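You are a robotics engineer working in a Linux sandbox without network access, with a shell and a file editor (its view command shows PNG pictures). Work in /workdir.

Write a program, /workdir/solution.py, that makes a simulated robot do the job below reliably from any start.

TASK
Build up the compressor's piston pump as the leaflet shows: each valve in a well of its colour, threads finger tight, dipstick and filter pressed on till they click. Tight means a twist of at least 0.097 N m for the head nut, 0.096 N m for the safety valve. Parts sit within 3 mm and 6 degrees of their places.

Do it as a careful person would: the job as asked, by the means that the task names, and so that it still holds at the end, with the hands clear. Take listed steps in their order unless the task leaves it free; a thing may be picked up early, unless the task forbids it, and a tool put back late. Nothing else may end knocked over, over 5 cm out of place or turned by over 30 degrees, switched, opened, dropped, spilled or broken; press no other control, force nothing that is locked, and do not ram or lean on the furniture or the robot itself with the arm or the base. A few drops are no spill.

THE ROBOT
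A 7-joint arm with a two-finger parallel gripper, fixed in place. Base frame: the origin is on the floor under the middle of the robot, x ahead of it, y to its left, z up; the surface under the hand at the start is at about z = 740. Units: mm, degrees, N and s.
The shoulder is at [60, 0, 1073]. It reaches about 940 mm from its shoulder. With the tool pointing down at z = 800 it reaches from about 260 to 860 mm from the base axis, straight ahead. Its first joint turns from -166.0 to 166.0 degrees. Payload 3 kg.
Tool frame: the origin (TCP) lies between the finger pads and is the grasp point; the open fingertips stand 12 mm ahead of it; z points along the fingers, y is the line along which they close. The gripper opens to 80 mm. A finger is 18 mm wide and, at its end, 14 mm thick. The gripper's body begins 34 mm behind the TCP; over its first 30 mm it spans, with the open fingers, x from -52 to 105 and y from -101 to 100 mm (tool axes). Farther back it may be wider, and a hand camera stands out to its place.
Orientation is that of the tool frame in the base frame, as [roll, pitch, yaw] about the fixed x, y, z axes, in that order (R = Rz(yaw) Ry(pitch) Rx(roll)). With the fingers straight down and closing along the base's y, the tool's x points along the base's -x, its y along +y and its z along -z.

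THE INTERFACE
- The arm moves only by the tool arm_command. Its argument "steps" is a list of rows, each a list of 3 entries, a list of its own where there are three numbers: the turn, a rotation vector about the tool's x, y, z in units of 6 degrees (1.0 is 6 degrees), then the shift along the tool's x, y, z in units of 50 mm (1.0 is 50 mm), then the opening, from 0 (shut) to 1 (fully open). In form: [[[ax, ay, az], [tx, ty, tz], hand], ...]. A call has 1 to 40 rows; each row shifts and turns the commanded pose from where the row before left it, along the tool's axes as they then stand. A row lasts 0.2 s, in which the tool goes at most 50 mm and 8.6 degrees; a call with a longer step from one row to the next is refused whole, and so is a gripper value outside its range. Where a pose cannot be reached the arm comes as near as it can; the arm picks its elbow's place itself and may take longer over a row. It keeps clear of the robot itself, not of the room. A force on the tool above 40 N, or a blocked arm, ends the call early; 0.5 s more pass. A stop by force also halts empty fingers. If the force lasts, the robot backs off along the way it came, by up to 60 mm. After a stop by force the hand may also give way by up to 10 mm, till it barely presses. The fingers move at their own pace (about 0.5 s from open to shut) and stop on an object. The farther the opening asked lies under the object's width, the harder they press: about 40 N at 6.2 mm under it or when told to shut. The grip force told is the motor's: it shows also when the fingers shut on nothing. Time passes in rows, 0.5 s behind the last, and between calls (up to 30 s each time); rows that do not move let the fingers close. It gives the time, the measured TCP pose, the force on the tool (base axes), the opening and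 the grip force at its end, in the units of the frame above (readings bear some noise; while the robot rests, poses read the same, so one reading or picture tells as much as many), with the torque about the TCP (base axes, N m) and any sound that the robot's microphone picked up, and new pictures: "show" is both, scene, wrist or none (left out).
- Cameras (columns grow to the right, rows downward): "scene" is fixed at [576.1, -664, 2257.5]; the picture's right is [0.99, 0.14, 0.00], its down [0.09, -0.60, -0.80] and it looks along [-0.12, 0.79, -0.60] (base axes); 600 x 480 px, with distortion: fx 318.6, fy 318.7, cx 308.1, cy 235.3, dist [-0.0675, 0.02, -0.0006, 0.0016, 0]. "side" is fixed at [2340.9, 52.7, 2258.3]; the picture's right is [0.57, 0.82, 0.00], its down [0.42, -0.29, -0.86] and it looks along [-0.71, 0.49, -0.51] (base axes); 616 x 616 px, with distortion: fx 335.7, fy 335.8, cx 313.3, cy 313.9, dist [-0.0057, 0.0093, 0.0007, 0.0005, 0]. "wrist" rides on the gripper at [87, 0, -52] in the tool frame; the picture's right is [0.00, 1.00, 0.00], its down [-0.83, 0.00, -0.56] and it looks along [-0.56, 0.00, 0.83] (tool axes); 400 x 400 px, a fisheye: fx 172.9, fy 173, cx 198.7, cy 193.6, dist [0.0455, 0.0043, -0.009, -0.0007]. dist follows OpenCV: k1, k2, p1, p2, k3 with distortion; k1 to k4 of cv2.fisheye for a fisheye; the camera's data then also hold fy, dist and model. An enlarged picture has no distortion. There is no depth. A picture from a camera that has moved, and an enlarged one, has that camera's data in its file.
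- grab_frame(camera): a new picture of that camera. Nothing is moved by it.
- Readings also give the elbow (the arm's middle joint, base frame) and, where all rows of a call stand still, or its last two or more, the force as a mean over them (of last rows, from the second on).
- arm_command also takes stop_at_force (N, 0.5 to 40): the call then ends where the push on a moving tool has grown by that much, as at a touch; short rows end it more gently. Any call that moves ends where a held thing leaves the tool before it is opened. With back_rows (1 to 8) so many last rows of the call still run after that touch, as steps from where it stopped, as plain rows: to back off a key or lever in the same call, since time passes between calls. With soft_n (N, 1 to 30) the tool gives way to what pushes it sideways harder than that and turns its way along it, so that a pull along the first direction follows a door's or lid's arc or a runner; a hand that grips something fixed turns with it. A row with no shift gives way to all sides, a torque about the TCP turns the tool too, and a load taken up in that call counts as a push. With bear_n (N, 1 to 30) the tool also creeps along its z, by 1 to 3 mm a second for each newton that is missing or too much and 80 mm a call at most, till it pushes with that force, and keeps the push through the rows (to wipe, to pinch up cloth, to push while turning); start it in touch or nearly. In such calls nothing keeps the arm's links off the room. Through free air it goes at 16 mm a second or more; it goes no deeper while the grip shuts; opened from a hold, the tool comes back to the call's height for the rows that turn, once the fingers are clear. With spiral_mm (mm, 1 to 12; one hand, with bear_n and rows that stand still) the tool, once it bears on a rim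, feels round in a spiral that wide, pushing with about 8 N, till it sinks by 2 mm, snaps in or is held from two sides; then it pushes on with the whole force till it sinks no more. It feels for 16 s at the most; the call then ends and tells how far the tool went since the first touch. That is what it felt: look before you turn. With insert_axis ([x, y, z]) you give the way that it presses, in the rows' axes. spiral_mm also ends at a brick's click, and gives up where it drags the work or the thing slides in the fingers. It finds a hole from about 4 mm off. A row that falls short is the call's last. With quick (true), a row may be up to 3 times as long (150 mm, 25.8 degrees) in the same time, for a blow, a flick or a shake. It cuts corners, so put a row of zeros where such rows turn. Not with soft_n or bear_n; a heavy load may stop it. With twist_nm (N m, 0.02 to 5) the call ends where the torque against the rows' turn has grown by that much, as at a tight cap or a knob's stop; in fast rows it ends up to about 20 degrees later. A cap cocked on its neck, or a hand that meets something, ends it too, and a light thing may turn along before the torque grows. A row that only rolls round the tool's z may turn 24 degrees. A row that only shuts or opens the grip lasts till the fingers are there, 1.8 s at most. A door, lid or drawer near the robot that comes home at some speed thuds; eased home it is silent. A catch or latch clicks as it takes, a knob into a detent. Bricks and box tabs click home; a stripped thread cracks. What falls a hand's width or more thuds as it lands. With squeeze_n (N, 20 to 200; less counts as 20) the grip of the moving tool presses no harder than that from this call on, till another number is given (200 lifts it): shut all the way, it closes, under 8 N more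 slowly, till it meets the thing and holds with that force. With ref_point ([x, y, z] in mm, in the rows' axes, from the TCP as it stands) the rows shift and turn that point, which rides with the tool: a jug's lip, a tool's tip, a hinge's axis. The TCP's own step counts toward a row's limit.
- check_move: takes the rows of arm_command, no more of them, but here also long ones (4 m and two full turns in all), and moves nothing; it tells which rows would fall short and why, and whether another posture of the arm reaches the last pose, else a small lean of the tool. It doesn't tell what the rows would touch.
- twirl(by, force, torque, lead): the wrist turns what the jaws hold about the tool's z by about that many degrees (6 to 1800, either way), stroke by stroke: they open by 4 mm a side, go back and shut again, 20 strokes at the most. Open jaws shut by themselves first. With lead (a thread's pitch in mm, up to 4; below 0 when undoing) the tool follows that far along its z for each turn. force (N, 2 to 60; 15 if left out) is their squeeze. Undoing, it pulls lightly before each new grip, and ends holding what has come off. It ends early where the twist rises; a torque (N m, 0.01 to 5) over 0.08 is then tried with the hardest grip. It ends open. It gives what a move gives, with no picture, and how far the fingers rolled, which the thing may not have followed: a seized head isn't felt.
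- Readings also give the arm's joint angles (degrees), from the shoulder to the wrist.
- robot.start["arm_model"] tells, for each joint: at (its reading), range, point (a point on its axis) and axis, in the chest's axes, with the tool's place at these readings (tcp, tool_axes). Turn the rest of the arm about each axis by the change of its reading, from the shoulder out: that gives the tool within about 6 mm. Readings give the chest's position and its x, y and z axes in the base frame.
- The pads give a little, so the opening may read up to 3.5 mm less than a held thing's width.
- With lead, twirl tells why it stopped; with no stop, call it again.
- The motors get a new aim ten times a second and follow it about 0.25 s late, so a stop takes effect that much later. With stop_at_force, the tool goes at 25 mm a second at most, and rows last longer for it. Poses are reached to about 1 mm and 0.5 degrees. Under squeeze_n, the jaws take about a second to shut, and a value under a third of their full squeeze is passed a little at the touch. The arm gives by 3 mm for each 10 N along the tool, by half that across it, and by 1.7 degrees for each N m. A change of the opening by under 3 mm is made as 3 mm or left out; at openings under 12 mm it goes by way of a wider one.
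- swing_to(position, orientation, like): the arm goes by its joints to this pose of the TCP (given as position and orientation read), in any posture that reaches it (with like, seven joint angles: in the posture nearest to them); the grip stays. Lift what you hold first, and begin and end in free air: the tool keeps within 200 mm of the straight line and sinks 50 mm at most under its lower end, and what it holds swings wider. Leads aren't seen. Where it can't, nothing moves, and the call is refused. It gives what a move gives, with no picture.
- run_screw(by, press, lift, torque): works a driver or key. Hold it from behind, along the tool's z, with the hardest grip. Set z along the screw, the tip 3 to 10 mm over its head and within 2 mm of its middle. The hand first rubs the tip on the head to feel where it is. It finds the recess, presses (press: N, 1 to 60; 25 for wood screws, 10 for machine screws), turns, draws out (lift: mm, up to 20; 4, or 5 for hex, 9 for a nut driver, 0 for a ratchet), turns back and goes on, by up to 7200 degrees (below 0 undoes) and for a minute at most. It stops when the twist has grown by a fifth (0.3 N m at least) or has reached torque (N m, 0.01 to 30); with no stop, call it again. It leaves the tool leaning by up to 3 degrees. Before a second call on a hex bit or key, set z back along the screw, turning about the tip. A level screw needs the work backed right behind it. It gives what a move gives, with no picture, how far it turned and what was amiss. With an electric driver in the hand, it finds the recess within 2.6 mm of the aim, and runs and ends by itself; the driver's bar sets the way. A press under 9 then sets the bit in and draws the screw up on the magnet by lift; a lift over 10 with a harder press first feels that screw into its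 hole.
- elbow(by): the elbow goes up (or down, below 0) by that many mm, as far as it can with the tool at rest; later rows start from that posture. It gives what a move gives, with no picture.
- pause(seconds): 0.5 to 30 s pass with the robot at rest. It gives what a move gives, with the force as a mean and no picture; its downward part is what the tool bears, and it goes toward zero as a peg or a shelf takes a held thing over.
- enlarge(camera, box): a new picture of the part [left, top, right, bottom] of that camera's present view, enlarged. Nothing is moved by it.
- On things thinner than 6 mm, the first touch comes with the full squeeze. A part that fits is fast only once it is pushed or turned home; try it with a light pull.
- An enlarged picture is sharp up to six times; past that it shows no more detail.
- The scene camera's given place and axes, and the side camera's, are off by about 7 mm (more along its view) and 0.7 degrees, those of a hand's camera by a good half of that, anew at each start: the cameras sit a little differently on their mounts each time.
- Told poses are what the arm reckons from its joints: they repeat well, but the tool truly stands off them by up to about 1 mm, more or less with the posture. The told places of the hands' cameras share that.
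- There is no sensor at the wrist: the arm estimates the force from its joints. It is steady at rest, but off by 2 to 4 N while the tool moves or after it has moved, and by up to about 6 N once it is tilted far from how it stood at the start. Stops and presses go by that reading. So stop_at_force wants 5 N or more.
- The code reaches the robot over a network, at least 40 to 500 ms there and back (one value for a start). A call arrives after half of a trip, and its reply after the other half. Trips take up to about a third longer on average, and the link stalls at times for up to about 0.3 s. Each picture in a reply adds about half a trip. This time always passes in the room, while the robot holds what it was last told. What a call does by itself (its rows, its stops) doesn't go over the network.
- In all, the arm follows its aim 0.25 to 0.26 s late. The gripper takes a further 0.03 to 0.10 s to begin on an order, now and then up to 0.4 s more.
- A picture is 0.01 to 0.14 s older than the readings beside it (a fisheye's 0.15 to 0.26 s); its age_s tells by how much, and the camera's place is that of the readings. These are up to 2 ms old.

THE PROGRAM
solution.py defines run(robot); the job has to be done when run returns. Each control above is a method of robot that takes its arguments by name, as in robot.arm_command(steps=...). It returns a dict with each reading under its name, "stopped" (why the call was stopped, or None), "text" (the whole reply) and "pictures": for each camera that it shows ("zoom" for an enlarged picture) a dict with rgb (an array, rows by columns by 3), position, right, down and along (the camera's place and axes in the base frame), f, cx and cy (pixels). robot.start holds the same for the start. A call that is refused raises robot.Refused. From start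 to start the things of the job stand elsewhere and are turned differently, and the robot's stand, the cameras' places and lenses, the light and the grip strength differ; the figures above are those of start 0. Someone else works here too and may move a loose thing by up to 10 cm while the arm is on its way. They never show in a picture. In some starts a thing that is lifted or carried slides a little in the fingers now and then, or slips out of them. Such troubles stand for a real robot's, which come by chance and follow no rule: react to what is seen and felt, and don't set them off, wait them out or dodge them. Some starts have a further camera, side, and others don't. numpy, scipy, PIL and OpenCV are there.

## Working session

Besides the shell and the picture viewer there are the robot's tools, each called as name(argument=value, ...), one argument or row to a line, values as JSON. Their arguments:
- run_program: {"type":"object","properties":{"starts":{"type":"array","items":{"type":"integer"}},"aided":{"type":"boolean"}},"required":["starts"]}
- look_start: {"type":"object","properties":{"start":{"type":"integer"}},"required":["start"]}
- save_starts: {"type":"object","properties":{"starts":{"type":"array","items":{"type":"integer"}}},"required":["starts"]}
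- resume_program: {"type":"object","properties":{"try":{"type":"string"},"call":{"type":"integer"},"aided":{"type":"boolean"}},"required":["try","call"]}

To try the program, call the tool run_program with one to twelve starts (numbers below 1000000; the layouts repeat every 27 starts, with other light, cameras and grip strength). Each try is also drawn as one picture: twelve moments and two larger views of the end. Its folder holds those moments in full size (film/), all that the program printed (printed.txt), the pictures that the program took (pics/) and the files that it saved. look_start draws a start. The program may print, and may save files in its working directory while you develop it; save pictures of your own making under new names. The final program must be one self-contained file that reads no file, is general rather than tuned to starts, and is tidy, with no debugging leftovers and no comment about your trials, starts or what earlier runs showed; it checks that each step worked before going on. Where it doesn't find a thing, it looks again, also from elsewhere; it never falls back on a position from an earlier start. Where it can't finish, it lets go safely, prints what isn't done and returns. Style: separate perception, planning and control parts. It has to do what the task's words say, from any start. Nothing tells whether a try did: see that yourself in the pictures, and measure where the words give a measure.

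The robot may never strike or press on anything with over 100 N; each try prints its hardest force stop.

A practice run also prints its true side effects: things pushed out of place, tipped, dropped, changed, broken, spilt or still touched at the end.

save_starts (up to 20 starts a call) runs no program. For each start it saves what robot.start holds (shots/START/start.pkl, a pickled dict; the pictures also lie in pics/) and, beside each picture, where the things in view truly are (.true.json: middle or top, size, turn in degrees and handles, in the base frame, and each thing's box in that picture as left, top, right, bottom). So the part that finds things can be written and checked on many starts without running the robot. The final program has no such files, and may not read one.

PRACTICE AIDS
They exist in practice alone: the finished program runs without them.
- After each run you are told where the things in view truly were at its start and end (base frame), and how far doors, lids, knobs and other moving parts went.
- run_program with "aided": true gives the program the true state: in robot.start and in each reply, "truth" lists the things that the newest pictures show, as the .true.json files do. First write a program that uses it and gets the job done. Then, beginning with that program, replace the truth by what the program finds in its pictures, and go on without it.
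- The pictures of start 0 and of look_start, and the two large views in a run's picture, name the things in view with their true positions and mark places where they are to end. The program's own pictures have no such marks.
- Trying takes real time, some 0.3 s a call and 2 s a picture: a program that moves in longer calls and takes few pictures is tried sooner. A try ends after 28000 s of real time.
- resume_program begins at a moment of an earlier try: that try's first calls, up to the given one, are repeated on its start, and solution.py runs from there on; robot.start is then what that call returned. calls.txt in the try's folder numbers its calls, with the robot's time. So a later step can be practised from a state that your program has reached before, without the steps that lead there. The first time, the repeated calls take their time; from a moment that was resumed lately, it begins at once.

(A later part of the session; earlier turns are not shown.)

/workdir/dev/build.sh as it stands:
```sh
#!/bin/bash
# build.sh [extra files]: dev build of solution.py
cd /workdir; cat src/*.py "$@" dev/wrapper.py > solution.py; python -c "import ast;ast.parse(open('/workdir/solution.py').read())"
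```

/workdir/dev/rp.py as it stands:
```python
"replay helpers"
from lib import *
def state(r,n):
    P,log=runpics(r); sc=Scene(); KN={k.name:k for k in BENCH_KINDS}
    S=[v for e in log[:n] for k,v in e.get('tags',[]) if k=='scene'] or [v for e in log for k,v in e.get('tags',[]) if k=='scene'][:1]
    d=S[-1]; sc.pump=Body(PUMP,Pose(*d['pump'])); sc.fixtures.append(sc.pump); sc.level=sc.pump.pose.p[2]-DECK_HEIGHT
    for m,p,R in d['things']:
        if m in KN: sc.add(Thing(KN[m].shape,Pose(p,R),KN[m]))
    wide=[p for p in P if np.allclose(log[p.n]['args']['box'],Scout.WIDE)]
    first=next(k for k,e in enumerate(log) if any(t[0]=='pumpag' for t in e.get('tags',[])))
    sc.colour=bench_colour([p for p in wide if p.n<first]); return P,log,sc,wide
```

```bash
cd /workdir && cat src/h_hand.py src/i_job.py
```

```text
class Hand:
    """Takes parts, and lays, presses or screws them into their seats."""

    TRIES = [(0, 0), (0, 0), (0.7, 0), (-0.7, 0), (0, 0.7), (0, -0.7)]
    PITCH = 1.25
    HARDEST_PUSH = 32.0
    FINGER_TIGHT = 45.0  # the squeeze with which threads are turned

    def __init__(self, arm, eye, scene, planner):
        self.arm, self.eye, self.scene, self.planner = arm, eye, scene, planner
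        self.part = self.grasp = self.held = None

    def take(self, part, plan, squeeze):
        """Looks at a part from close by, grips it and lifts it."""
        arm, grasp = self.arm, plan.grasp
        part.pose, self.grasp = plan.source, grasp
        arm.rise()
        arm.opening_aim = min(grasp.opening, FULL_OPENING)
        arm.travel(grasp.at(part).shifted(48 * Z))
        picture = self.eye.look(part.corners(), 12)
        pose, agreement = part.measure([picture], 4, 6, self.scene.bodies(part))
        if agreement < 0.42:
            raise Missing("it is not where it was")
        part.pose = pose
        tool = grasp.at(part)
        if part.check_ends([picture]) or self.planner.rate(tool, grasp.opening, part, least=0.3) is None:
            raise Trouble("it has to be taken another way")
        self.reach_for(offset(tool, 0.7 * arm.lag(picture.tool)))
        arm.set_opening(0, squeeze)
        self.part, self.held = part, grasp.hold(part)
        if not arm.holds(grasp.width):
            raise Missing("the fingers did not get it")
        self.scene.replace(UNSEEN)
        arm.move(arm.aim.shifted(12 * Z), step=6)
        self.look_at_held(1.0)

    def reach_for(self, aim):
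        """Brings the open fingers down round a part, and notes what they meet on the way."""
        arm = self.arm
        is_thin = self.grasp.floor == 0  # the fingertips then feel their way to what it lies on
        if arm.follow([aim.shifted(35 * Z), aim.shifted(3 * is_thin * Z)], step=4, rest=2, stop_at_force=10):
            if arm.pose.p[2] > aim.p[2] + 2.5:
                tips = arm.pose @ dots([0], np.array([-1, 1]) * (arm.opening / 2 + 7), FINGERTIP)
                self.scene.fixtures += [Body(UNSEEN, Pose(tip)) for tip in tips]
                raise Lost("something is in the way of the fingers")
        elif is_thin:
            arm.follow([aim.shifted(-5 * Z)], step=0.5, rest=1, stop_at_force=6)
            arm.follow([arm.aim.shifted(-1.2 * Z)], rest=1)

    def carry(self, target):
        """Takes the held part, at a moderate pace, to somewhere over a pose."""
        goal = target @ self.held.inverse()
        way = self.planner.carrying(self.arm.aim, goal, self.part, self.held, self.grasp.width)
        if way is None:
            self.arm.travel(goal.shifted(45 * Z))
        else:
            self.arm.move(*way[1:], step=20, degrees=8.5)

    def look_at_held(self, reach):
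        """Measures how the part sits between the fingers. Returns the tool's pose."""
        part, others = self.part, self.scene.bodies(self.part)
        if not self.arm.holds(self.grasp.width):
            raise Lost("it slipped out of the fingers")
        picture = self.eye.look(Body(part.shape, self.arm.pose @ self.held).corners(), 8)
        turns = (0, 30) if part.kind.period == 60 else (0,)
        for reach, spin in [(reach, 0), *itertools.product((2.5, 5), turns)]:
            guess = Body(part.shape, picture.tool @ self.held @ Pose.level((0, 0, 0), spin))
            spread = np.array([min(3 * reach, 10), 0.5, min(5 * reach, 14), 1, 5 * reach, 1])
            pose, agreement = locate(guess, [picture], spread, others, picture.tool)
            if agreement > 0.5:
                self.held = picture.tool.inverse() @ pose
                return picture.tool
        raise Trouble("it cannot be made out between the fingers")

    def look_at_host(self):
        """How far the pump's top layer shows to be off its known place, with the arm as it stands."""
        host = [self.scene.pump, *[part for part in self.scene.fitted if part.kind.period == 360]][-1]
        top = self.scene.pump.pose @ dots((-66, 66), (-28, 28), host.pose.p[2] - self.scene.pump.pose.p[2] + 20)
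        picture = self.eye.look(top, 4)
        others = [*self.scene.bodies(self.part), Body(self.part.shape, picture.tool @ self.held)]
        others.remove(host)
        pose, agreement = refine(host, [picture], (1, 1, 1, 0, 0, 0.5), others)
        tag('host', off=pose.p - host.pose.p, agreement=agreement)
        return (pose.p - host.pose.p) * (1, 1, 0) * (agreement > 0.6 and apart(pose.p, host.pose.p) < 2.5)

    def line_up(self, target, entry):
        """Brings the held part just over its entry. Returns the aim that takes it to the target."""
        lags = []
        for height, reach in ((10, 1.0), (4, 0.4)):
            aim = offset(target @ self.held.inverse(), np.mean(lags or [np.zeros(6)], axis=0))
            self.arm.follow([aim.shifted((entry + height) * Z)], step=5, rest=2, stop_at_force=12)
            lags.append(self.arm.lag(self.look_at_held(reach)))
        return offset(target @ self.held.inverse(), np.mean(lags, axis=0))

    def height_over(self, target):
        return (self.arm.pose @ self.held).p[2] - target.p[2]

    def insert(self, step, target):
        """Lowers the held part into its seat, and tries again a little aside where it catches."""
        arm, entry, rest = self.arm, step.entry, step.rest
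        self.carry(target.shifted((entry + 10) * Z))
        if entry < 15:
            target = target.shifted(self.look_at_host())
        for x, y in self.TRIES:
            aim = self.line_up(target.shifted((x, y, 0)), entry)
            if not self.planner.rate(target.shifted(rest * Z) @ self.held.inverse(), self.grasp.width, self.part, -1.5):
                raise Trouble("it has slid too far in the fingers")
            arm.sounds = ""
            if not arm.follow([aim.shifted(max(rest, entry - 4) * Z)], step=1, rest=1, stop_at_force=8):
                arm.follow([aim.shifted(rest * Z)], step=2.5 if entry > 20 else 1, rest=2,
                           stop_at_force=14 if step.finish == "press" else 8)
            self.look_at_held(0.6)
            if self.height_over(target) > max(rest + 2, entry - 3):
                arm.bear(0 * Z, 8, spiral_mm=2)
                self.look_at_held(0.6)
            if self.height_over(target) < rest + 2 and apart((arm.pose @ self.held).p, target.p) < 2.5:
                return
            arm.move(arm.aim.shifted((entry + 30 - self.height_over(target)) * Z), step=8)
        raise Trouble("it does not go into its seat")

    def open(self, width, squeeze=200):
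        self.part = None
        self.arm.set_opening(width, squeeze)

    def let_go(self, gap):
        self.open(self.grasp.width + 2 * gap)
        self.arm.move(self.arm.aim.shifted(55 * Z), step=12)

    def set_down(self, target):
        """Brings the held part to a pose on the bench, or just over it, and lets go."""
        tool = target @ self.held.inverse()
        self.carry(target)
        self.arm.follow([tool.shifted(6 * Z)], step=5, rest=1, stop_at_force=10)
        self.arm.follow([tool], step=2, rest=2, stop_at_force=8)
        self.part.pose = target
        self.let_go(5.5)

    def drag(self, tool, shift):
        """Bears on a part with the fingers together, and draws it aside."""
        arm = self.arm
        arm.rise()
        self.open(2)
        arm.travel(tool.shifted(20 * Z))
        arm.follow([tool.shifted(-8 * Z)], step=2, rest=1, stop_at_force=6)
        arm.bear(shift, 12)
        self.scene.replace(UNSEEN)
        arm.move(arm.aim.shifted(30 * Z), step=10)

    def press(self, target):
        """Pushes the held part down ever harder till it clicks."""
        arm, start = self.arm, self.arm.aim
        for depth in np.arange(1.5, 26, 1.5):
            if arm.has_heard_a_click or arm.force[2] > self.HARDEST_PUSH:
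                break
            if arm.follow([start.shifted(-depth * Z)]):
                break
        arm.follow([Pose(np.r_[start.p[:2], arm.pose.p[2]], start.R)], step=5, rest=2)
        tag('press', clicked=arm.has_heard_a_click, depth=depth)
        if not arm.has_heard_a_click:
            self.look_at_held(1.0)
            if self.height_over(target) > 0.8:
                raise Trouble("it does not click home")

    def screw(self, step, target, height):
        """Turns a part down its thread from this height, stroke by stroke, and then tightens it."""
        arm, wide = self.arm, step.fitting[0].width + 2 * step.gap
        first, span = self.planner.stroke(step, target) or (None, 0)
        if first is None:
            raise OutOfReach("there is no room to turn it")
        is_poised = self.part is not None and arm.aim.angle_to(first) < 6
        lag = arm.lag(arm.pose) * (1, 1, 0, 1, 1, 0) * is_poised

        def at(angle, turned):
            lift = max(0.0, height - SCREW_LIFT - self.PITCH * turned / 360)
            return offset(first.nudged([0, 0, -lift, 0, 0, angle]), lag)

        if is_poised:
            pivot = Pose(target.p)
            arm.follow([pivot @ Pose.level(-0.4 * k * Z, -20 * k) @ pivot.inverse() @ arm.aim
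                        for k in (1, 2, 3)], degrees=ROLL, rest=1)
            self.open(wide, self.FINGER_TIGHT)
            arm.move(at(0, 0), degrees=ROLL)
        else:
            if self.part:
                self.let_go(step.gap)
            arm.rise()
            self.open(wide, self.FINGER_TIGHT)
            arm.travel(at(0, 0).shifted(25 * Z))
            arm.follow([at(0, 0)], step=4, rest=2, stop_at_force=10)
        for turned in range(span, int(360 * step.turns * height / step.rest) + 1, span):
            arm.stroke(at(span, turned), span, wide)
        twists = [0.0]
        while min(twists[-2:]) < step.twist and len(twists) < 20:
            twists.append(self.tighten([at(angle, np.inf) for angle in range(0, 61, 15)], step))
            tag('tight', twist=twists[-1])
        arm.move(arm.aim.shifted(55 * Z), step=12)
        if min(twists[-2:]) < step.twist:
            raise Trouble("it does not get tight")

    def tighten(self, poses, step):
        """Rolls the shut fingers through these poses. Returns the twist that the hexagon bore, in N m.

        A hexagon that stays behind forces the jaws apart, and its corners then have a known lever.
        """
        arm, width, widths, grips = self.arm, step.fitting[0].width, [], []
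        arm.opening_aim = 0
        for pose in poses:
            arm.follow([pose], degrees=ROLL, rest=2)
            widths.append(arm.opening)
            grips.append(arm.reply["finger_force"])
        arm.set_opening(width + 2 * step.gap, self.FINGER_TIGHT)
        arm.move(poses[0], degrees=ROLL)
        lever = 0.7 * width / np.sqrt(3)
        return lever * min(grips[1:]) / 1000 if np.ptp(widths[1:]) > 0.06 * width else 0.0


# ======================================================================================
# The job
# ======================================================================================

class Job:
    """Goes through the leaflet's steps, and checks each before the next."""

    ROUNDS = 30

    def __init__(self, robot):
        self.scene, self.arm = Scene(), Arm(robot)
        self.eye, self.planner = Eye(robot, self.arm), Planner(self.arm.kinematics, self.scene)
        self.scout = Scout(self.arm, self.eye, self.scene, self.planner)
        self.hand = Hand(self.arm, self.eye, self.scene, self.planner)
        self.steps = leaflet_steps()
        self.part = None  # the part that is being worked on
        self.missed = None  # the kinds that have to be searched for, and where to begin

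    def run(self):
        self.scout.find_pump()
        self.scout.search(BENCH_KINDS)
        for part, step in self.planner.awkward(self.steps):
            self.persist(step, functools.partial(self.clear_out, part, part.middle))
        while self.steps:
            self.persist(self.steps[0], self.fit)
            self.steps.pop(0)

    def persist(self, step, action):
        """Repeats an action for a step till it says that it is done, and mends what goes wrong."""
        for _ in range(self.ROUNDS):
            try:
                if self.hand.part:
                    self.put_down(step)
                elif self.missed:
                    self.scout.search(*self.missed, self.levels(step))
                    self.missed = None
                elif action(step):
                    return
            except Trouble as trouble:
                print(f"The {step.kind.name}: {trouble}.")
                if isinstance(trouble, Missing):
                    self.scout.misses.append(self.part)
                if isinstance(trouble, Lost) and self.part in self.scene.loose:
                    self.lose()
        raise Unfinished(f"the {step.kind.name} could not be fitted")

    def lose(self):
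        """Gives up the present part's place, and has it searched for where it was last."""
        arm, hand = self.arm, self.hand
        self.scene.forget(self.part)
        self.missed = ([self.part.kind], arm.pose.p if hand.part else self.part.middle)
        if arm.opening_aim == 0:
            hand.open(max(hand.grasp.width, arm.opening) + 6)

    def seat_of(self, step):
        return self.scene.pump.pose @ Pose(step.seat)

    def levels(self, step):
        """The heights on the pump at which a step's part may come to lie."""
        tops = [part.pose.p[2] + 2 * part.shape.solids[0].half[2]
                for part in self.scene.fitted if part.kind.period == 360]
        deck = self.scene.pump.pose.p[2]
        levels = [self.seat_of(step).p[2] + step.kind.shape.low[2] + 3, max([deck, *tops]), deck + STUD_TOP]
        return [level for k, level in enumerate(levels) if all(abs(level - other) > 8 for other in levels[:k])]

    def clear_out(self, part, place, step):
        """Moves a part from its place to a better one while the pump is still low, if that can be done."""
        plan = part in self.scene.loose and apart(part.middle, place) < 10 and self.planner.moving(part, step)
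        if plan:
            self.part = part
            self.hand.take(part, plan, step.squeeze)
        return not plan

    def put_down(self, step):
        hand, part = self.hand, self.hand.part
        target = self.planner.placing(part, hand.held, hand.grasp.opening, step, self.seat_of(step))
        if target is None:
            raise Unfinished(f"there is no place to put the {part.kind.name} down")
        hand.set_down(target)
        if rests_so(part.kind, target, self.scene.level):
            part.pose = target.shifted((self.scene.level - part.bottom) * Z)
        else:
            self.lose()

    def fit(self, step):
        """Takes a step's part a stage further. Returns whether it then sits as it should."""
        hand, seat = self.hand, self.seat_of(step)
        if not self.scene.of_kind(step.kind):
            self.scene.strayed.add(step.kind)
            self.scout.search([step.kind])
        parts = sorted(self.scene.of_kind(step.kind), key=lambda part: abs(radius_of(part.pose.p) - 550))
        if not parts:
            raise Unfinished(f"no {step.kind.name} was found")
        self.part = min(parts, key=lambda part: step.height_in(seat, part.pose))
        height = step.height_in(seat, self.part.pose)
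        if step.finish == "screw" and height < step.rest + 2:
            self.screw(step, seat, min(height, step.rest))
        elif step.finish != "lay" or height > SEATED:
            self.part, plan = self.choose(parts, step, seat)
            if plan is None:
                self.draw_clear()
                return False
            hand.take(self.part, plan, step.squeeze)
            if plan.target is None:
                return False
            self.seat(step, plan.target)
        self.scout.inspect(self.part, step, seat)
        if step.height_in(seat, self.part.pose) > SEATED:
            raise Trouble("it does not sit in its place")
        self.scene.loose.remove(self.part)
        self.scene.fitted.append(self.part)
        return True

    def choose(self, parts, step, seat):
        """One of these parts and a plan for it, if possible one that takes it straight to its seat."""
        for planning in (functools.partial(self.planner.fitting, seat=seat), self.planner.moving):
            for part in parts:
                plan = planning(part, step)
                if plan:
                    return part, plan
        return parts[0], None

    def draw_clear(self):
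        way = self.planner.dragging(self.part)
        if way is None:
            raise Missing("the hand cannot get at it")
        self.hand.drag(*way)
        self.part.pose = self.part.pose.shifted(0.7 * way[1])
        self.lose()

    def seat(self, step, target):
        """Brings the held part into its seat, finishes it as its step says, and lets go."""
        self.hand.insert(step, target)
        self.part.pose = target
        if step.finish == "screw":
            self.screw(step, target, step.rest)
            return
        if step.finish == "press":
            self.hand.press(target)
        self.hand.let_go(step.gap)

    def screw(self, step, target, height):
        self.part.pose = target
        try:
            self.hand.screw(step, target, height)
        except Trouble as trouble:
            self.hand.open(step.fitting[0].width + 2 * step.gap)
            is_there = self.scout.look_round_seat(self.part, step)
            raise (Trouble if is_there else Lost)(str(trouble)) from None

    def stand_down(self):
        """Puts down what the hand may hold, and leaves it high over the bench."""
        for action in (lambda: self.hand.part and self.put_down(self.steps[0]), self.arm.rise):
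            try:
                action()
            except (Trouble, Unfinished) as trouble:
                print(f"While standing down: {trouble}.")


def run(robot):
    job = Job(robot)
    try:
        job.run()
    except (Trouble, Unfinished) as trouble:
        print(f"Stopped: {trouble}.")
        print("Not done:", ", ".join(step.kind.name for step in job.steps))
    job.stand_down()
```

```bash
cd /workdir && cat dev/plan.py && cat dev/t9.py && cat dev/dg.sh && dev/build.sh
```

```text
from lib import *
import time
SC=pickle.load(open('/workdir/dev/scenes2.pkl','rb')); KN={k.name:k for k in BENCH_KINDS}
def scene_of(s):
    d=SC[s]; sc=Scene(); sc.pump=Body(PUMP,Pose(*d['pump'])); sc.fixtures.append(sc.pump); sc.level=sc.pump.pose.p[2]-DECK_HEIGHT
    for n,p,R in d['things']:
        if n in KN: sc.add(Thing(KN[n].shape,Pose(p,R),KN[n]))
        elif n=='block2': sc.fixtures.append(Body(BLOCK,Pose(p,R)))
        else:
            v=[q for m,q,_ in d['things'] if m=='safety valve'][0]; po=min(alike(Pose(p,R),180),key=lambda a:apart(a@(0,-30,0),v)); sc.fixtures.append(Body(BLOCK,po@Pose(-30*Y)))
    sc.bench=np.unpackbits(d['bench']).reshape(1000,1000)
    return sc,Planner(Kinematics(d['start']),sc)
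def lean_(g): return round(float(Pose(axes=g.pose.R@fingers_down(0).T).tilt))
def move(pl,part,plan,step,seat):
    part.pose=plan.source; hold=plan.grasp.hold(part); t=pl.placing(part,hold,plan.grasp.opening,step,seat)
    if t is None: return 'NOPLACE'
    w=pl.carrying(plan.grasp.at(part).shifted(12*Z),t@hold.inverse(),part,hold,plan.grasp.width)
    part.pose=t; part.pose=t.shifted((pl.scene.level-part.bottom)*Z); return f't{t.tilt:.0f}'+('' if w else 'NOWAY')
def dry(s):
    sc,pl=scene_of(s); J=Job.__new__(Job); J.scene=sc; J.planner=pl; out=[]; t0=time.time(); tc=0
    for part,step in pl.awkward(leaflet_steps()):
        plan=pl.moving(part,step); out.append(f"[{step.kind.name.split()[-1]} r{radius_of(part.pose.p):.0f} "+(f"{lean_(plan.grasp)} c{plan.grasp.cost:.0f} {move(pl,part,plan,step,J.seat_of(step))}]" if plan else "no]"))
    for step in leaflet_steps():
        seat=J.seat_of(step); txt=''; part=None
        for _ in range(5):
            if not sc.of_kind(step.kind): txt+='missing'; break
            part,plan=J.choose(sc.of_kind(step.kind),step,seat)
            if plan is None:
                way=pl.dragging(part)
                if way is None: txt+=f'FAIL(r{radius_of(part.pose.p):.0f} {(sc.pump.pose.inverse()@part.pose.p)[:2].round()})'; break
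                txt+=f'DRAG(r{radius_of(part.pose.p):.0f})'; part.pose=part.pose.shifted(.7*way[1]); continue
            if plan.target:
                txt+=str(lean_(plan.grasp) or ''); part.pose=plan.source; hold=plan.grasp.hold(part); t1=time.time()
                if not pl.carrying(plan.grasp.at(part).shifted(12*Z),plan.target.shifted((step.entry+10)*Z)@hold.inverse(),part,hold,plan.grasp.width): txt+='NOWAY'
                tc+=time.time()-t1; break
            txt+=f'mv{lean_(plan.grasp)}(r{radius_of(part.pose.p):.0f})'+move(pl,part,plan,step,seat)
        if part: part.pose=seat; sc.loose.remove(part); sc.fitted.append(part)
        if txt: out.append(step.kind.name.split()[-1]+':'+txt)
    return f"{s} {time.time()-t0:.0f}s ({tc:.0f}) "+' '.join(out)
if __name__=='__main__':
    from multiprocessing import Pool
    for r in Pool(2).imap(dry,[int(a) for a in sys.argv[1:]] or sorted(SC)): print(r,flush=True)
from rp import *
def one(r):
    P,log,sc,wide=state(r,0); out=[]
    n=next(k for k,e in enumerate(log) for t,v in e.get('tags',[]) if t=='confirm' and v['kind']=='safety valve' and v['fit']>.45)
    w=[p for p in wide if p.n<n][-1]; v=sc.of_kind(SAFETY_KIND)[0]
    b=block_under(v,View(w,sc.colour,sc.level),sc.level)
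    T=next((t for e in log for t in (e.get('reply') or {}).get('truth') or [] if t['name']=='drilled block'),None)
    return r,b.middle.round(),round(b.pose.yaw),T and (T['centre'],T['yaw'])
from multiprocessing import Pool
for r in Pool(2).map(one,[f'039.{k}' for k in range(6)]+[f'040.{k}' for k in range(6,16)]): print(r)
P,log,sc,wide=state('040.10',10000)
sc.loose=[t for t in sc.loose if t.kind is not HEAD_KIND]; sc.strayed.add(HEAD_KIND); S=Scout(None,None,sc,None)
n0=[k for k,e in enumerate(log) if 'left the tool' in ((e.get('reply') or {}).get('stopped') or '')][-1]
for w in [p for p in wide if p.n>n0][:4]:
    V=View(w,sc.colour,sc.level); F=S.sightings(V,[HEAD_KIND],sc.level)
    print(w.n,[(round(float(l),2),t.middle.round().tolist(),round(t.pose.tilt)) for l,t in F[:4]],[(t['centre'],t['tilt'],t['yaw']) for t in w.truth or [] if t['name']=='cylinder head'])
    if F:
        fit,t=make_out(HEAD_KIND,HEAD_KIND.looks,[V],sc.level,F[0][1].middle,sc.bodies()); print('   ',fit,t.middle,t.pose.tilt)
        if w.n<n0+8: cv2.imwrite('/workdir/view/a.png',show(w,[t])[...,::-1]); pickle.dump((t.pose.p,t.pose.R),open('/tmp/head.pkl','wb'))
#!/bin/bash
# dg.sh RUN.START from to : diag lines between call numbers
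r=${1%.*}; s=${1#*.}; awk -v a=${2:-0} -v b=${3:-99999} '{n=substr($1,2)+0} n>=a&&n<=b' /workdir/runs/${r}_start$s/diag.txt | cut -c1-${W:-170}
```

```bash
cd /workdir && timeout 550 python dev/plan.py 13 14 2>&1 | tail -60
```

```text
13 156s (24) [dipstick r557 126 c5 t94] [plate r808 6 c7 t0] [nut r827 3 c12 t0] [element r807 6 c2 t0] dipstick:85
14 187s (15) [plate r872 no] [valve r234 24 c0 t0NOWAY] [valve r238 24 c0 t0] dipstick:95 plate:DRAG(r872)mv18(r860)t0
```

```bash
cd /workdir && dev/build.sh && wc -l solution.py && ls runs | tail -3
```

```text
2380 solution.py
040_start7
040_start8
040_start9
```

run_program(
  starts=[16,17,18,19,20,21,22,23,24,25,26],
  aided=true,
)

```text
start 16: the program ran to its end; ended at 1501 s after 687 calls; force stops 1, the hardest at 40 N; side effects: none; picture: runs/041_start16/film.png
truly, at the start (base frame, mm): copper gasket middle [344.0, 407.0, 755.0], turned -44.0 degrees; valve plate middle [509.0, 543.0, 745.0], turned -51.0 degrees; delivery valve middle [631.0, 1.0, 747.0], turned 147.0 degrees; delivery valve middle [529.0, 233.0, 747.0], turned 44.0 degrees; intake valve middle [866.0, 33.0, 747.0], turned -70.0 degrees; intake valve middle [716.0, 84.0, 747.0], turned -30.0 degrees; head gasket middle [411.0, 476.0, 755.0], turned -44.0 degrees; cylinder head middle [853.0, 206.0, 767.0], turned -48.0 degrees; pleated element middle [743.0, 341.0, 751.0], turned -31.0 degrees; head nut middle [182.0, 500.0, 745.0], turned -108.0 degrees; head nut middle [772.0, 302.0, 745.0], turned 33.0 degrees; head nut middle [612.0, 156.0, 745.0], turned 32.0 degrees; head nut middle [511.0, 101.0, 745.0], turned 61.0 degrees; pump dipstick middle [166.0, 576.0, 750.0], turned 130.0 degrees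; safety valve middle [323.0, 613.0, 793.0], turned -70.0 degrees; filter base middle [640.0, 106.0, 749.0], turned -142.0 degrees
truly, at the end (base frame, mm): copper gasket middle [601.0, 319.0, 853.0], turned -45.0 degrees; valve plate middle [601.0, 319.0, 859.0], turned -45.0 degrees; delivery valve middle [607.0, 296.0, 864.0], turned 180.0 degrees; delivery valve middle [579.0, 324.0, 864.0], turned 95.0 degrees; intake valve middle [624.0, 314.0, 864.0], turned -115.0 degrees; intake valve middle [597.0, 342.0, 864.0], turned -2.0 degrees; head gasket middle [601.0, 318.0, 864.0], turned -45.0 degrees; cylinder head middle [602.0, 318.0, 892.0], turned -45.0 degrees; pleated element middle [590.0, 331.0, 923.0], turned -107.0 degrees; head nut middle [651.0, 296.0, 896.0], turned -158.0 degrees; head nut middle [627.0, 265.0, 896.0], turned 140.0 degrees; head nut middle [548.0, 344.0, 896.0], turned -163.0 degrees; pump dipstick middle [670.0, 250.0, 798.0], turned -48.0 degrees; safety valve middle [619.0, 301.0, 918.0], turned 5.0 degrees; filter base middle [590.0, 330.0, 916.0], turned -110.0 degrees; filter cover middle [590.0, 330.0, 926.0], turned -114.0 degrees
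The filter cover: it is not where it was.
The filter cover: it has to be taken another way.
cpu 86 s, 687 calls

start 17: the program ran to its end; ended at 1486 s after 756 calls; force stops 2, the hardest at 40 N; side effects: none; picture: runs/041_start17/film.png
truly, at the start (base frame, mm): copper gasket middle [182.0, 532.0, 755.0], turned -52.0 degrees; valve plate middle [374.0, 618.0, 745.0], turned -54.0 degrees; delivery valve middle [411.0, 255.0, 747.0], turned 161.0 degrees; delivery valve middle [801.0, 252.0, 747.0], turned 174.0 degrees; intake valve middle [461.0, 295.0, 747.0], turned 63.0 degrees; intake valve middle [430.0, 195.0, 747.0], turned 177.0 degrees; head gasket middle [258.0, 590.0, 755.0], turned -52.0 degrees; cylinder head middle [670.0, 318.0, 767.0], turned -87.0 degrees; pleated element middle [576.0, 554.0, 751.0], turned 96.0 degrees; head nut middle [327.0, 330.0, 745.0], turned 99.0 degrees; head nut middle [327.0, 436.0, 745.0], turned -155.0 degrees; head nut middle [556.0, 477.0, 745.0], turned 135.0 degrees; pump dipstick middle [254.0, 393.0, 750.0], turned -175.0 degrees; safety valve middle [211.0, 729.0, 793.0], turned -60.0 degrees; filter base middle [493.0, 219.0, 749.0], turned -136.0 degrees; filter cover middle [686.0, 100.0, 754.0], turned -142.0 degrees
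truly, at the end (base frame, mm): copper gasket middle [495.0, 425.0, 853.0], turned -45.0 degrees; valve plate middle [496.0, 425.0, 859.0], turned -45.0 degrees; delivery valve middle [473.0, 430.0, 864.0], turned -164.0 degrees; intake valve middle [490.0, 448.0, 864.0], turned -167.0 degrees; head gasket middle [495.0, 425.0, 864.0], turned -45.0 degrees; cylinder head middle [495.0, 425.0, 892.0], turned -45.0 degrees; pleated element middle [483.0, 437.0, 923.0], turned 111.0 degrees; head nut middle [442.0, 450.0, 896.0], turned -147.0 degrees; head nut middle [472.0, 474.0, 896.0], turned -138.0 degrees; head nut middle [521.0, 371.0, 896.0], turned 82.0 degrees; head nut middle [544.0, 402.0, 896.0], turned 0.0 degrees; pump dipstick middle [564.0, 356.0, 798.0], turned -33.0 degrees; safety valve middle [512.0, 408.0, 918.0], turned 15.0 degrees; filter base middle [483.0, 437.0, 916.0], turned -120.0 degrees; filter cover middle [483.0, 437.0, 926.0], turned -111.0 degrees; leaflet middle [779.0, 580.0, 873.0], turned -42.0 degrees
The head nut: it slipped out of the fingers.
cpu 123 s, 756 calls

start 18: the program ran to its end; ended at 1667 s after 850 calls; force stops 0; side effects: none; picture: runs/041_start18/film.png
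truly, at the start (base frame, mm): copper gasket middle [161.0, 472.0, 755.0], turned -23.0 degrees; valve plate middle [303.0, 675.0, 745.0], turned -106.0 degrees; delivery valve middle [305.0, 321.0, 747.0], turned -81.0 degrees; delivery valve middle [649.0, 140.0, 747.0], turned -170.0 degrees; intake valve middle [496.0, 290.0, 747.0], turned -127.0 degrees; intake valve middle [490.0, 159.0, 747.0], turned -107.0 degrees; head gasket middle [198.0, 561.0, 755.0], turned -23.0 degrees; cylinder head middle [657.0, 264.0, 767.0], turned 159.0 degrees; pleated element middle [317.0, 381.0, 751.0], turned -55.0 degrees; head nut middle [454.0, 112.0, 745.0], turned -19.0 degrees; head nut middle [556.0, 428.0, 745.0], turned 114.0 degrees; head nut middle [237.0, 341.0, 745.0], turned 60.0 degrees; head nut middle [550.0, 477.0, 745.0], turned -173.0 degrees; pump dipstick middle [393.0, 568.0, 750.0], turned -112.0 degrees; safety valve middle [120.0, 714.0, 793.0], turned -60.0 degrees; filter base middle [552.0, 229.0, 749.0], turned -50.0 degrees
truly, at the end (base frame, mm): copper gasket middle [424.0, 425.0, 853.0], turned -45.0 degrees; valve plate middle [424.0, 424.0, 859.0], turned -45.0 degrees; head gasket middle [424.0, 424.0, 864.0], turned -45.0 degrees; cylinder head middle [424.0, 425.0, 892.0], turned -45.0 degrees; head nut middle [371.0, 451.0, 896.0], turned -85.0 degrees; head nut middle [474.0, 402.0, 896.0], turned 118.0 degrees; head nut middle [450.0, 371.0, 896.0], turned -159.0 degrees; pump dipstick middle [493.0, 356.0, 798.0], turned -56.0 degrees; safety valve middle [441.0, 408.0, 918.0], turned 15.0 degrees; filter base middle [412.0, 437.0, 916.0], turned -35.0 degrees; filter cover middle [412.0, 437.0, 926.0], turned 149.0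 degrees; leaflet middle [687.0, 591.0, 873.0], turned -40.0 degrees; gasket rest middle [179.0, 517.0, 747.0], turned -23.0 degrees
The blue valve: it slipped out of the fingers.
The blue valve: it slipped out of the fingers.
The safety valve: it slipped out of the fingers.
The safety valve: it has slid too far in the fingers.
The safety valve: it slipped out of the fingers.
cpu 135 s, 850 calls

start 19: the program ran to its end; ended at 1382 s after 700 calls; force stops 1, the hardest at 40 N; side effects: none; picture: runs/041_start19/film.png
truly, at the start (base frame, mm): copper gasket middle [232.0, 411.0, 755.0], turned -77.0 degrees; valve plate middle [429.0, 554.0, 745.0], turned 26.0 degrees; delivery valve middle [656.0, 364.0, 747.0], turned -144.0 degrees; delivery valve middle [413.0, 260.0, 747.0], turned 171.0 degrees; intake valve middle [811.0, -85.0, 747.0], turned 148.0 degrees; intake valve middle [739.0, 95.0, 747.0], turned -8.0 degrees; head gasket middle [326.0, 431.0, 755.0], turned -77.0 degrees; cylinder head middle [836.0, 162.0, 767.0], turned 144.0 degrees; pleated element middle [426.0, 126.0, 751.0], turned 143.0 degrees; head nut middle [694.0, 313.0, 745.0], turned -11.0 degrees; head nut middle [397.0, 306.0, 745.0], turned 179.0 degrees; head nut middle [621.0, 433.0, 745.0], turned -174.0 degrees; pump dipstick middle [447.0, 360.0, 750.0], turned 50.0 degrees; safety valve middle [323.0, 598.0, 793.0], turned -50.0 degrees; filter base middle [754.0, -152.0, 749.0], turned 62.0 degrees; filter cover middle [673.0, -6.0, 754.0], turned -50.0 degrees
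truly, at the end (base frame, mm): copper gasket middle [566.0, 283.0, 853.0], turned -45.0 degrees; valve plate middle [566.0, 284.0, 859.0], turned -45.0 degrees; head gasket middle [565.0, 283.0, 864.0], turned -45.0 degrees; cylinder head middle [565.0, 284.0, 892.0], turned -45.0 degrees; head nut middle [592.0, 230.0, 896.0], turned 41.0 degrees; head nut middle [513.0, 309.0, 896.0], turned -170.0 degrees; head nut middle [543.0, 333.0, 896.0], turned -76.0 degrees; head nut middle [615.0, 260.0, 896.0], turned -151.0 degrees; pump dipstick middle [634.0, 215.0, 798.0], turned -49.0 degrees; safety valve middle [582.0, 267.0, 918.0], turned 5.0 degrees; filter base middle [553.0, 296.0, 916.0], turned 122.0 degrees; filter cover middle [553.0, 296.0, 926.0], turned -6.0 degrees; leaflet middle [741.0, 566.0, 873.0], turned -46.0 degrees; gasket rest middle [279.0, 421.0, 747.0], turned -77.0 degrees
The valve plate: it slipped out of the fingers.
The head gasket: it slipped out of the fingers.
cpu 78 s, 700 calls

start 20: the program ran to its end; ended at 1277 s after 628 calls; force stops 0; side effects: none; picture: runs/041_start20/film.png
truly, at the start (base frame, mm): copper gasket middle [63.0, 574.0, 755.0], turned -49.0 degrees; valve plate middle [352.0, 658.0, 745.0], turned 145.0 degrees; delivery valve middle [251.0, 386.0, 747.0], turned 107.0 degrees; delivery valve middle [483.0, 572.0, 747.0], turned -151.0 degrees; intake valve middle [576.0, 66.0, 747.0], turned 123.0 degrees; intake valve middle [640.0, 381.0, 747.0], turned -53.0 degrees; head gasket middle [135.0, 637.0, 755.0], turned -49.0 degrees; cylinder head middle [602.0, 282.0, 767.0], turned 138.0 degrees; pleated element middle [466.0, 273.0, 751.0], turned 33.0 degrees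; head nut middle [435.0, 352.0, 745.0], turned -59.0 degrees; head nut middle [198.0, 452.0, 745.0], turned 117.0 degrees; head nut middle [243.0, 439.0, 745.0], turned 56.0 degrees; head nut middle [330.0, 256.0, 745.0], turned -5.0 degrees; pump dipstick middle [-74.0, 762.0, 750.0], turned 169.0 degrees; safety valve middle [16.0, 764.0, 793.0], turned -31.0 degrees; filter base middle [280.0, 320.0, 749.0], turned -83.0 degrees
truly, at the end (base frame, mm): copper gasket middle [354.0, 495.0, 853.0], turned -45.0 degrees; valve plate middle [353.0, 495.0, 859.0], turned -45.0 degrees; delivery valve middle [359.0, 473.0, 864.0], turned 81.0 degrees; delivery valve middle [331.0, 501.0, 864.0], turned -85.0 degrees; intake valve middle [377.0, 491.0, 864.0], turned -177.0 degrees; intake valve middle [348.0, 518.0, 864.0], turned -21.0 degrees; head gasket middle [354.0, 495.0, 864.0], turned -45.0 degrees; cylinder head middle [353.0, 495.0, 892.0], turned -45.0 degrees; pleated element middle [341.0, 508.0, 923.0], turned 62.0 degrees; head nut middle [380.0, 442.0, 896.0], turned 79.0 degrees; head nut middle [301.0, 521.0, 896.0], turned 161.0 degrees; head nut middle [331.0, 544.0, 896.0], turned 134.0 degrees; head nut middle [403.0, 472.0, 896.0], turned 59.0 degrees; pump dipstick middle [422.0, 426.0, 798.0], turned -12.0 degrees; safety valve middle [370.0, 478.0, 918.0], turned 45.0 degrees; filter base middle [341.0, 507.0, 916.0], turned -85.0 degrees
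cpu 71 s, 628 calls

start 21: the program ran to its end; ended at 1377 s after 625 calls; force stops 0; side effects: none; picture: runs/041_start21/film.png
truly, at the start (base frame, mm): copper gasket middle [8.0, 589.0, 755.0], turned -57.0 degrees; valve plate middle [131.0, 769.0, 745.0], turned 142.0 degrees; delivery valve middle [444.0, 412.0, 747.0], turned 151.0 degrees; delivery valve middle [611.0, 285.0, 747.0], turned -88.0 degrees; intake valve middle [456.0, 120.0, 747.0], turned -10.0 degrees; intake valve middle [255.0, 319.0, 747.0], turned 148.0 degrees; head gasket middle [88.0, 642.0, 755.0], turned -57.0 degrees; cylinder head middle [459.0, 282.0, 767.0], turned -178.0 degrees; pleated element middle [188.0, 390.0, 751.0], turned -66.0 degrees; head nut middle [5.0, 491.0, 745.0], turned 34.0 degrees; head nut middle [231.0, 671.0, 745.0], turned -130.0 degrees; head nut middle [298.0, 344.0, 745.0], turned 143.0 degrees; pump dipstick middle [94.0, 448.0, 750.0], turned -135.0 degrees; safety valve middle [-121.0, 625.0, 793.0], turned -47.0 degrees; filter base middle [349.0, 624.0, 749.0], turned -149.0 degrees; filter cover middle [391.0, 138.0, 754.0], turned -54.0 degrees
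truly, at the end (base frame, mm): copper gasket middle [283.0, 496.0, 853.0], turned -45.0 degrees; valve plate middle [283.0, 496.0, 859.0], turned -45.0 degrees; delivery valve middle [288.0, 473.0, 864.0], turned 112.0 degrees; delivery valve middle [259.0, 501.0, 864.0], turned -81.0 degrees; intake valve middle [306.0, 490.0, 864.0], turned 76.0 degrees; intake valve middle [278.0, 519.0, 864.0], turned 156.0 degrees; head gasket middle [283.0, 495.0, 864.0], turned -45.0 degrees; cylinder head middle [282.0, 495.0, 892.0], turned -45.0 degrees; pleated element middle [269.0, 507.0, 923.0], turned -53.0 degrees; head nut middle [309.0, 442.0, 896.0], turned 144.0 degrees; head nut middle [332.0, 472.0, 896.0], turned 0.0 degrees; head nut middle [230.0, 521.0, 896.0], turned -72.0 degrees; pump dipstick middle [351.0, 427.0, 798.0], turned -11.0 degrees; safety valve middle [299.0, 478.0, 918.0], turned 45.0 degrees; filter base middle [270.0, 507.0, 916.0], turned -134.0 degrees; filter cover middle [270.0, 507.0, 926.0], turned -25.0 degrees
The valve plate: something is in the way of the fingers.
cpu 66 s, 625 calls

start 22: the program ran to its end; ended at 1541 s after 803 calls; force stops 0; side effects: none; picture: runs/041_start22/film.png
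truly, at the start (base frame, mm): copper gasket middle [119.0, 529.0, 755.0], turned -53.0 degrees; valve plate middle [331.0, 626.0, 745.0], turned -3.0 degrees; delivery valve middle [545.0, 122.0, 747.0], turned -85.0 degrees; delivery valve middle [580.0, 92.0, 747.0], turned -80.0 degrees; intake valve middle [476.0, 222.0, 747.0], turned 170.0 degrees; intake valve middle [657.0, 143.0, 747.0], turned 156.0 degrees; head gasket middle [196.0, 586.0, 755.0], turned -53.0 degrees; cylinder head middle [632.0, 352.0, 767.0], turned 66.0 degrees; pleated element middle [635.0, 24.0, 751.0], turned 40.0 degrees; pump dipstick middle [290.0, 448.0, 750.0], turned -163.0 degrees; safety valve middle [87.0, 702.0, 793.0], turned -83.0 degrees; filter base middle [712.0, 271.0, 749.0], turned -3.0 degrees; filter cover middle [744.0, 16.0, 754.0], turned 113.0 degrees; gasket rest middle [158.0, 558.0, 747.0], turned -53.0 degrees
truly, at the end (base frame, mm): copper gasket middle [424.0, 424.0, 853.0], turned -45.0 degrees; valve plate middle [425.0, 424.0, 858.0], turned -45.0 degrees; delivery valve middle [402.0, 430.0, 864.0], turned -65.0 degrees; delivery valve middle [430.0, 402.0, 864.0], turned -90.0 degrees; intake valve middle [420.0, 447.0, 864.0], turned -165.0 degrees; intake valve middle [448.0, 419.0, 864.0], turned -164.0 degrees; head gasket middle [424.0, 424.0, 864.0], turned -45.0 degrees; cylinder head middle [424.0, 425.0, 892.0], turned -45.0 degrees; pleated element middle [413.0, 437.0, 923.0], turned 83.0 degrees; head nut middle [450.0, 371.0, 896.0], turned -159.0 degrees; head nut middle [371.0, 451.0, 896.0], turned -149.0 degrees; head nut middle [474.0, 402.0, 896.0], turned -138.0 degrees; pump dipstick middle [493.0, 356.0, 798.0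], turned -27.0 degrees; safety valve middle [441.0, 408.0, 918.0], turned -149.0 degrees; filter base middle [412.0, 437.0, 916.0], turned 17.0 degrees; filter cover middle [412.0, 437.0, 926.0], turned 159.0 degrees
The dipstick: it is not where it was.
The blue valve: it slipped out of the fingers.
The head nut: it is not where it was.
The safety valve: it slipped out of the fingers.
cpu 117 s, 803 calls

start 23: the program ran to its end; ended at 1404 s after 708 calls; force stops 2, the hardest at 41 N; side effects: none; picture: runs/041_start23/film.png
truly, at the start (base frame, mm): copper gasket middle [64.0, 561.0, 755.0], turned -43.0 degrees; valve plate middle [285.0, 670.0, 745.0], turned 30.0 degrees; delivery valve middle [373.0, 313.0, 747.0], turned -77.0 degrees; delivery valve middle [404.0, 209.0, 747.0], turned 133.0 degrees; intake valve middle [618.0, 305.0, 747.0], turned -76.0 degrees; intake valve middle [327.0, 355.0, 747.0], turned 124.0 degrees; head gasket middle [129.0, 632.0, 755.0], turned -43.0 degrees; cylinder head middle [711.0, 344.0, 767.0], turned 116.0 degrees; pleated element middle [495.0, 70.0, 751.0], turned -149.0 degrees; head nut middle [372.0, 646.0, 745.0], turned 108.0 degrees; pump dipstick middle [1.0, 532.0, 750.0], turned -155.0 degrees; safety valve middle [192.0, 704.0, 793.0], turned -45.0 degrees; filter base middle [505.0, 365.0, 749.0], turned 110.0 degrees; filter cover middle [565.0, 135.0, 754.0], turned -176.0 degrees
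truly, at the end (base frame, mm): copper gasket middle [354.0, 495.0, 853.0], turned -45.0 degrees; valve plate middle [354.0, 495.0, 859.0], turned -45.0 degrees; head gasket middle [354.0, 495.0, 864.0], turned -45.0 degrees; cylinder head middle [353.0, 496.0, 892.0], turned -45.0 degrees; pleated element middle [341.0, 508.0, 923.0], turned -105.0 degrees; head nut middle [301.0, 521.0, 896.0], turned 93.0 degrees; head nut middle [403.0, 472.0, 896.0], turned -64.0 degrees; head nut middle [380.0, 442.0, 896.0], turned -160.0 degrees; pump dipstick middle [422.0, 426.0, 798.0], turned -64.0 degrees; safety valve middle [370.0, 479.0, 918.0], turned 45.0 degrees; filter base middle [341.0, 508.0, 916.0], turned 124.0 degrees; filter cover middle [341.0, 508.0, 926.0], turned -129.0 degrees; drilled block middle [213.0, 725.0, 760.0], turned -45.0 degrees; leaflet middle [605.0, 689.0, 873.0], turned -40.0 degrees; gasket rest middle [97.0, 596.0, 747.0], turned -43.0 degrees
The head nut: it is not where it was.
The valve plate: it slipped out of the fingers.
The head nut: it slipped out of the fingers.
cpu 84 s, 708 calls

start 24: the program ran to its end; ended at 1357 s after 723 calls; force stops 1, the hardest at 40 N; side effects: none; picture: runs/041_start24/film.png
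truly, at the start (base frame, mm): copper gasket middle [383.0, 242.0, 755.0], turned -45.0 degrees; valve plate middle [573.0, 412.0, 745.0], turned -160.0 degrees; delivery valve middle [587.0, 102.0, 747.0], turned -41.0 degrees; delivery valve middle [697.0, -84.0, 747.0], turned -13.0 degrees; intake valve middle [821.0, -164.0, 747.0], turned 166.0 degrees; intake valve middle [614.0, 41.0, 747.0], turned 175.0 degrees; head gasket middle [451.0, 310.0, 755.0], turned -45.0 degrees; cylinder head middle [808.0, 1.0, 767.0], turned 157.0 degrees; pleated element middle [932.0, 104.0, 751.0], turned 61.0 degrees; head nut middle [710.0, -29.0, 745.0], turned -20.0 degrees; head nut middle [614.0, -13.0, 745.0], turned -107.0 degrees; pump dipstick middle [539.0, 22.0, 750.0], turned -82.0 degrees; safety valve middle [311.0, 407.0, 793.0], turned -25.0 degrees; filter base middle [836.0, -243.0, 749.0], turned -62.0 degrees; filter cover middle [917.0, -139.0, 754.0], turned 54.0 degrees; drilled block middle [324.0, 434.0, 760.0], turned -25.0 degrees
truly, at the end (base frame, mm): copper gasket middle [671.0, 177.0, 853.0], turned -45.0 degrees; valve plate middle [672.0, 176.0, 859.0], turned -45.0 degrees; delivery valve middle [677.0, 153.0, 864.0], turned -39.0 degrees; delivery valve middle [649.0, 182.0, 864.0], turned -15.0 degrees; intake valve middle [666.0, 199.0, 864.0], turned -155.0 degrees; intake valve middle [695.0, 171.0, 864.0], turned -139.0 degrees; head gasket middle [672.0, 177.0, 864.0], turned -45.0 degrees; cylinder head middle [672.0, 176.0, 892.0], turned -45.0 degrees; pleated element middle [660.0, 188.0, 923.0], turned 76.0 degrees; head nut middle [649.0, 226.0, 896.0], turned 96.0 degrees; head nut middle [619.0, 203.0, 896.0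], turned 26.0 degrees; head nut middle [698.0, 124.0, 896.0], turned -75.0 degrees; head nut middle [721.0, 154.0, 896.0], turned -29.0 degrees; pump dipstick middle [740.0, 108.0, 798.0], turned -79.0 degrees; safety valve middle [689.0, 159.0, 918.0], turned 55.0 degrees; filter base middle [660.0, 188.0, 916.0], turned 13.0 degrees
The filter base: it has to be taken another way.
The valve plate: it is not where it was.
cpu 110 s, 723 calls

start 25: the program ran to its end; ended at 1588 s after 752 calls; force stops 1, the hardest at 40 N; side effects: none; picture: runs/041_start25/film.png
truly, at the start (base frame, mm): copper gasket middle [-11.0, 651.0, 755.0], turned -41.0 degrees; valve plate middle [181.0, 779.0, 745.0], turned -105.0 degrees; delivery valve middle [87.0, 569.0, 747.0], turned 180.0 degrees; delivery valve middle [607.0, 585.0, 747.0], turned -100.0 degrees; intake valve middle [220.0, 401.0, 747.0], turned -118.0 degrees; intake valve middle [353.0, 303.0, 747.0], turned -125.0 degrees; head gasket middle [52.0, 724.0, 755.0], turned -41.0 degrees; cylinder head middle [521.0, 344.0, 767.0], turned 104.0 degrees; pleated element middle [402.0, 395.0, 751.0], turned -155.0 degrees; head nut middle [173.0, 479.0, 745.0], turned -159.0 degrees; head nut middle [346.0, 669.0, 745.0], turned 56.0 degrees; head nut middle [382.0, 329.0, 745.0], turned 85.0 degrees; pump dipstick middle [123.0, 628.0, 750.0], turned 56.0 degrees; safety valve middle [-8.0, 823.0, 793.0], turned -49.0 degrees; filter base middle [93.0, 477.0, 749.0], turned 156.0 degrees; filter cover middle [440.0, 511.0, 754.0], turned 6.0 degrees
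truly, at the end (base frame, mm): copper gasket middle [283.0, 567.0, 853.0], turned -45.0 degrees; valve plate middle [283.0, 566.0, 859.0], turned -45.0 degrees; head gasket middle [283.0, 566.0, 864.0], turned -45.0 degrees; cylinder head middle [282.0, 566.0, 892.0], turned -45.0 degrees; pleated element middle [271.0, 578.0, 923.0], turned -124.0 degrees; head nut middle [309.0, 513.0, 896.0], turned 0.0 degrees; head nut middle [230.0, 592.0, 896.0], turned -13.0 degrees; head nut middle [332.0, 543.0, 896.0], turned 160.0 degrees; pump dipstick middle [351.0, 497.0, 798.0], turned -40.0 degrees; safety valve middle [299.0, 549.0, 918.0], turned -76.0 degrees; filter base middle [270.0, 578.0, 916.0], turned 142.0 degrees; filter cover middle [270.0, 578.0, 926.0], turned -38.0 degrees; leaflet middle [450.0, 805.0, 873.0], turned -44.0 degrees; gasket rest middle [21.0, 688.0, 747.0], turned -41.0 degrees
The red valve: it is not where it was.
The cylinder head: it slipped out of the fingers.
The safety valve: it has to be taken another way.
cpu 118 s, 752 calls

start 26: the program ran to its end; ended at 6511 s after 3124 calls; force stops 1, the hardest at 40 N; side effects: none; picture: runs/041_start26/film.png
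truly, at the start (base frame, mm): copper gasket middle [36.0, 575.0, 755.0], turned -56.0 degrees; valve plate middle [175.0, 459.0, 745.0], turned 61.0 degrees; delivery valve middle [573.0, 491.0, 747.0], turned 82.0 degrees; delivery valve middle [452.0, 199.0, 747.0], turned 168.0 degrees; intake valve middle [361.0, 172.0, 747.0], turned -165.0 degrees; head gasket middle [116.0, 629.0, 755.0], turned -56.0 degrees; cylinder head middle [474.0, 333.0, 767.0], turned 106.0 degrees; pleated element middle [208.0, 367.0, 751.0], turned -12.0 degrees; head nut middle [231.0, 415.0, 745.0], turned 2.0 degrees; head nut middle [280.0, 373.0, 745.0], turned 6.0 degrees; pump dipstick middle [223.0, 674.0, 750.0], turned -134.0 degrees; filter base middle [495.0, 553.0, 749.0], turned 3.0 degrees; filter cover middle [599.0, 217.0, 754.0], turned 156.0 degrees
truly, at the end (base frame, mm): copper gasket middle [354.0, 494.0, 853.0], turned -45.0 degrees; valve plate middle [354.0, 495.0, 859.0], turned -45.0 degrees; head gasket middle [353.0, 495.0, 864.0], turned -45.0 degrees; cylinder head middle [353.0, 495.0, 892.0], turned -45.0 degrees; pleated element middle [208.0, 367.0, 751.0], turned -12.0 degrees; head nut middle [198.0, 510.0, 746.0], turned 56.0 degrees; head nut middle [380.0, 442.0, 896.0], turned -98.0 degrees; head nut middle [177.0, 460.0, 746.0], turned -120.0 degrees; head nut middle [331.0, 544.0, 896.0], turned -107.0 degrees; pump dipstick middle [422.0, 426.0, 798.0], turned -10.0 degrees; safety valve middle [85.0, 827.0, 793.0], turned -29.0 degrees; filter base middle [495.0, 553.0, 749.0], turned 3.0 degrees; filter cover middle [599.0, 217.0, 754.0], turned 156.0 degrees; gasket rest middle [76.0, 602.0, 747.0], turned -56.0 degrees
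The head nut: it slipped out of the fingers.
The head nut: it slipped out of the fingers.
The head nut: the fingers did not get it.
The head nut: it is not where it was.
The head nut: it is not where it was.
The head nut: the fingers did not get it.
The head nut: the fingers did not get it.
The head nut: it cannot be made out between the fingers.
The head nut: the fingers did not get it.
The head nut: the fingers did not get it.
The head nut: it slipped out of the fingers.
The head nut: it has to be taken another way.
The head nut: it does not get tight.
The head nut: it is not where it was.
Stopped: the head nut could not be fitted.
Not done: head nut, head nut, safety valve, filter base, filter element, filter cover
cpu 767 s, 3124 calls
```

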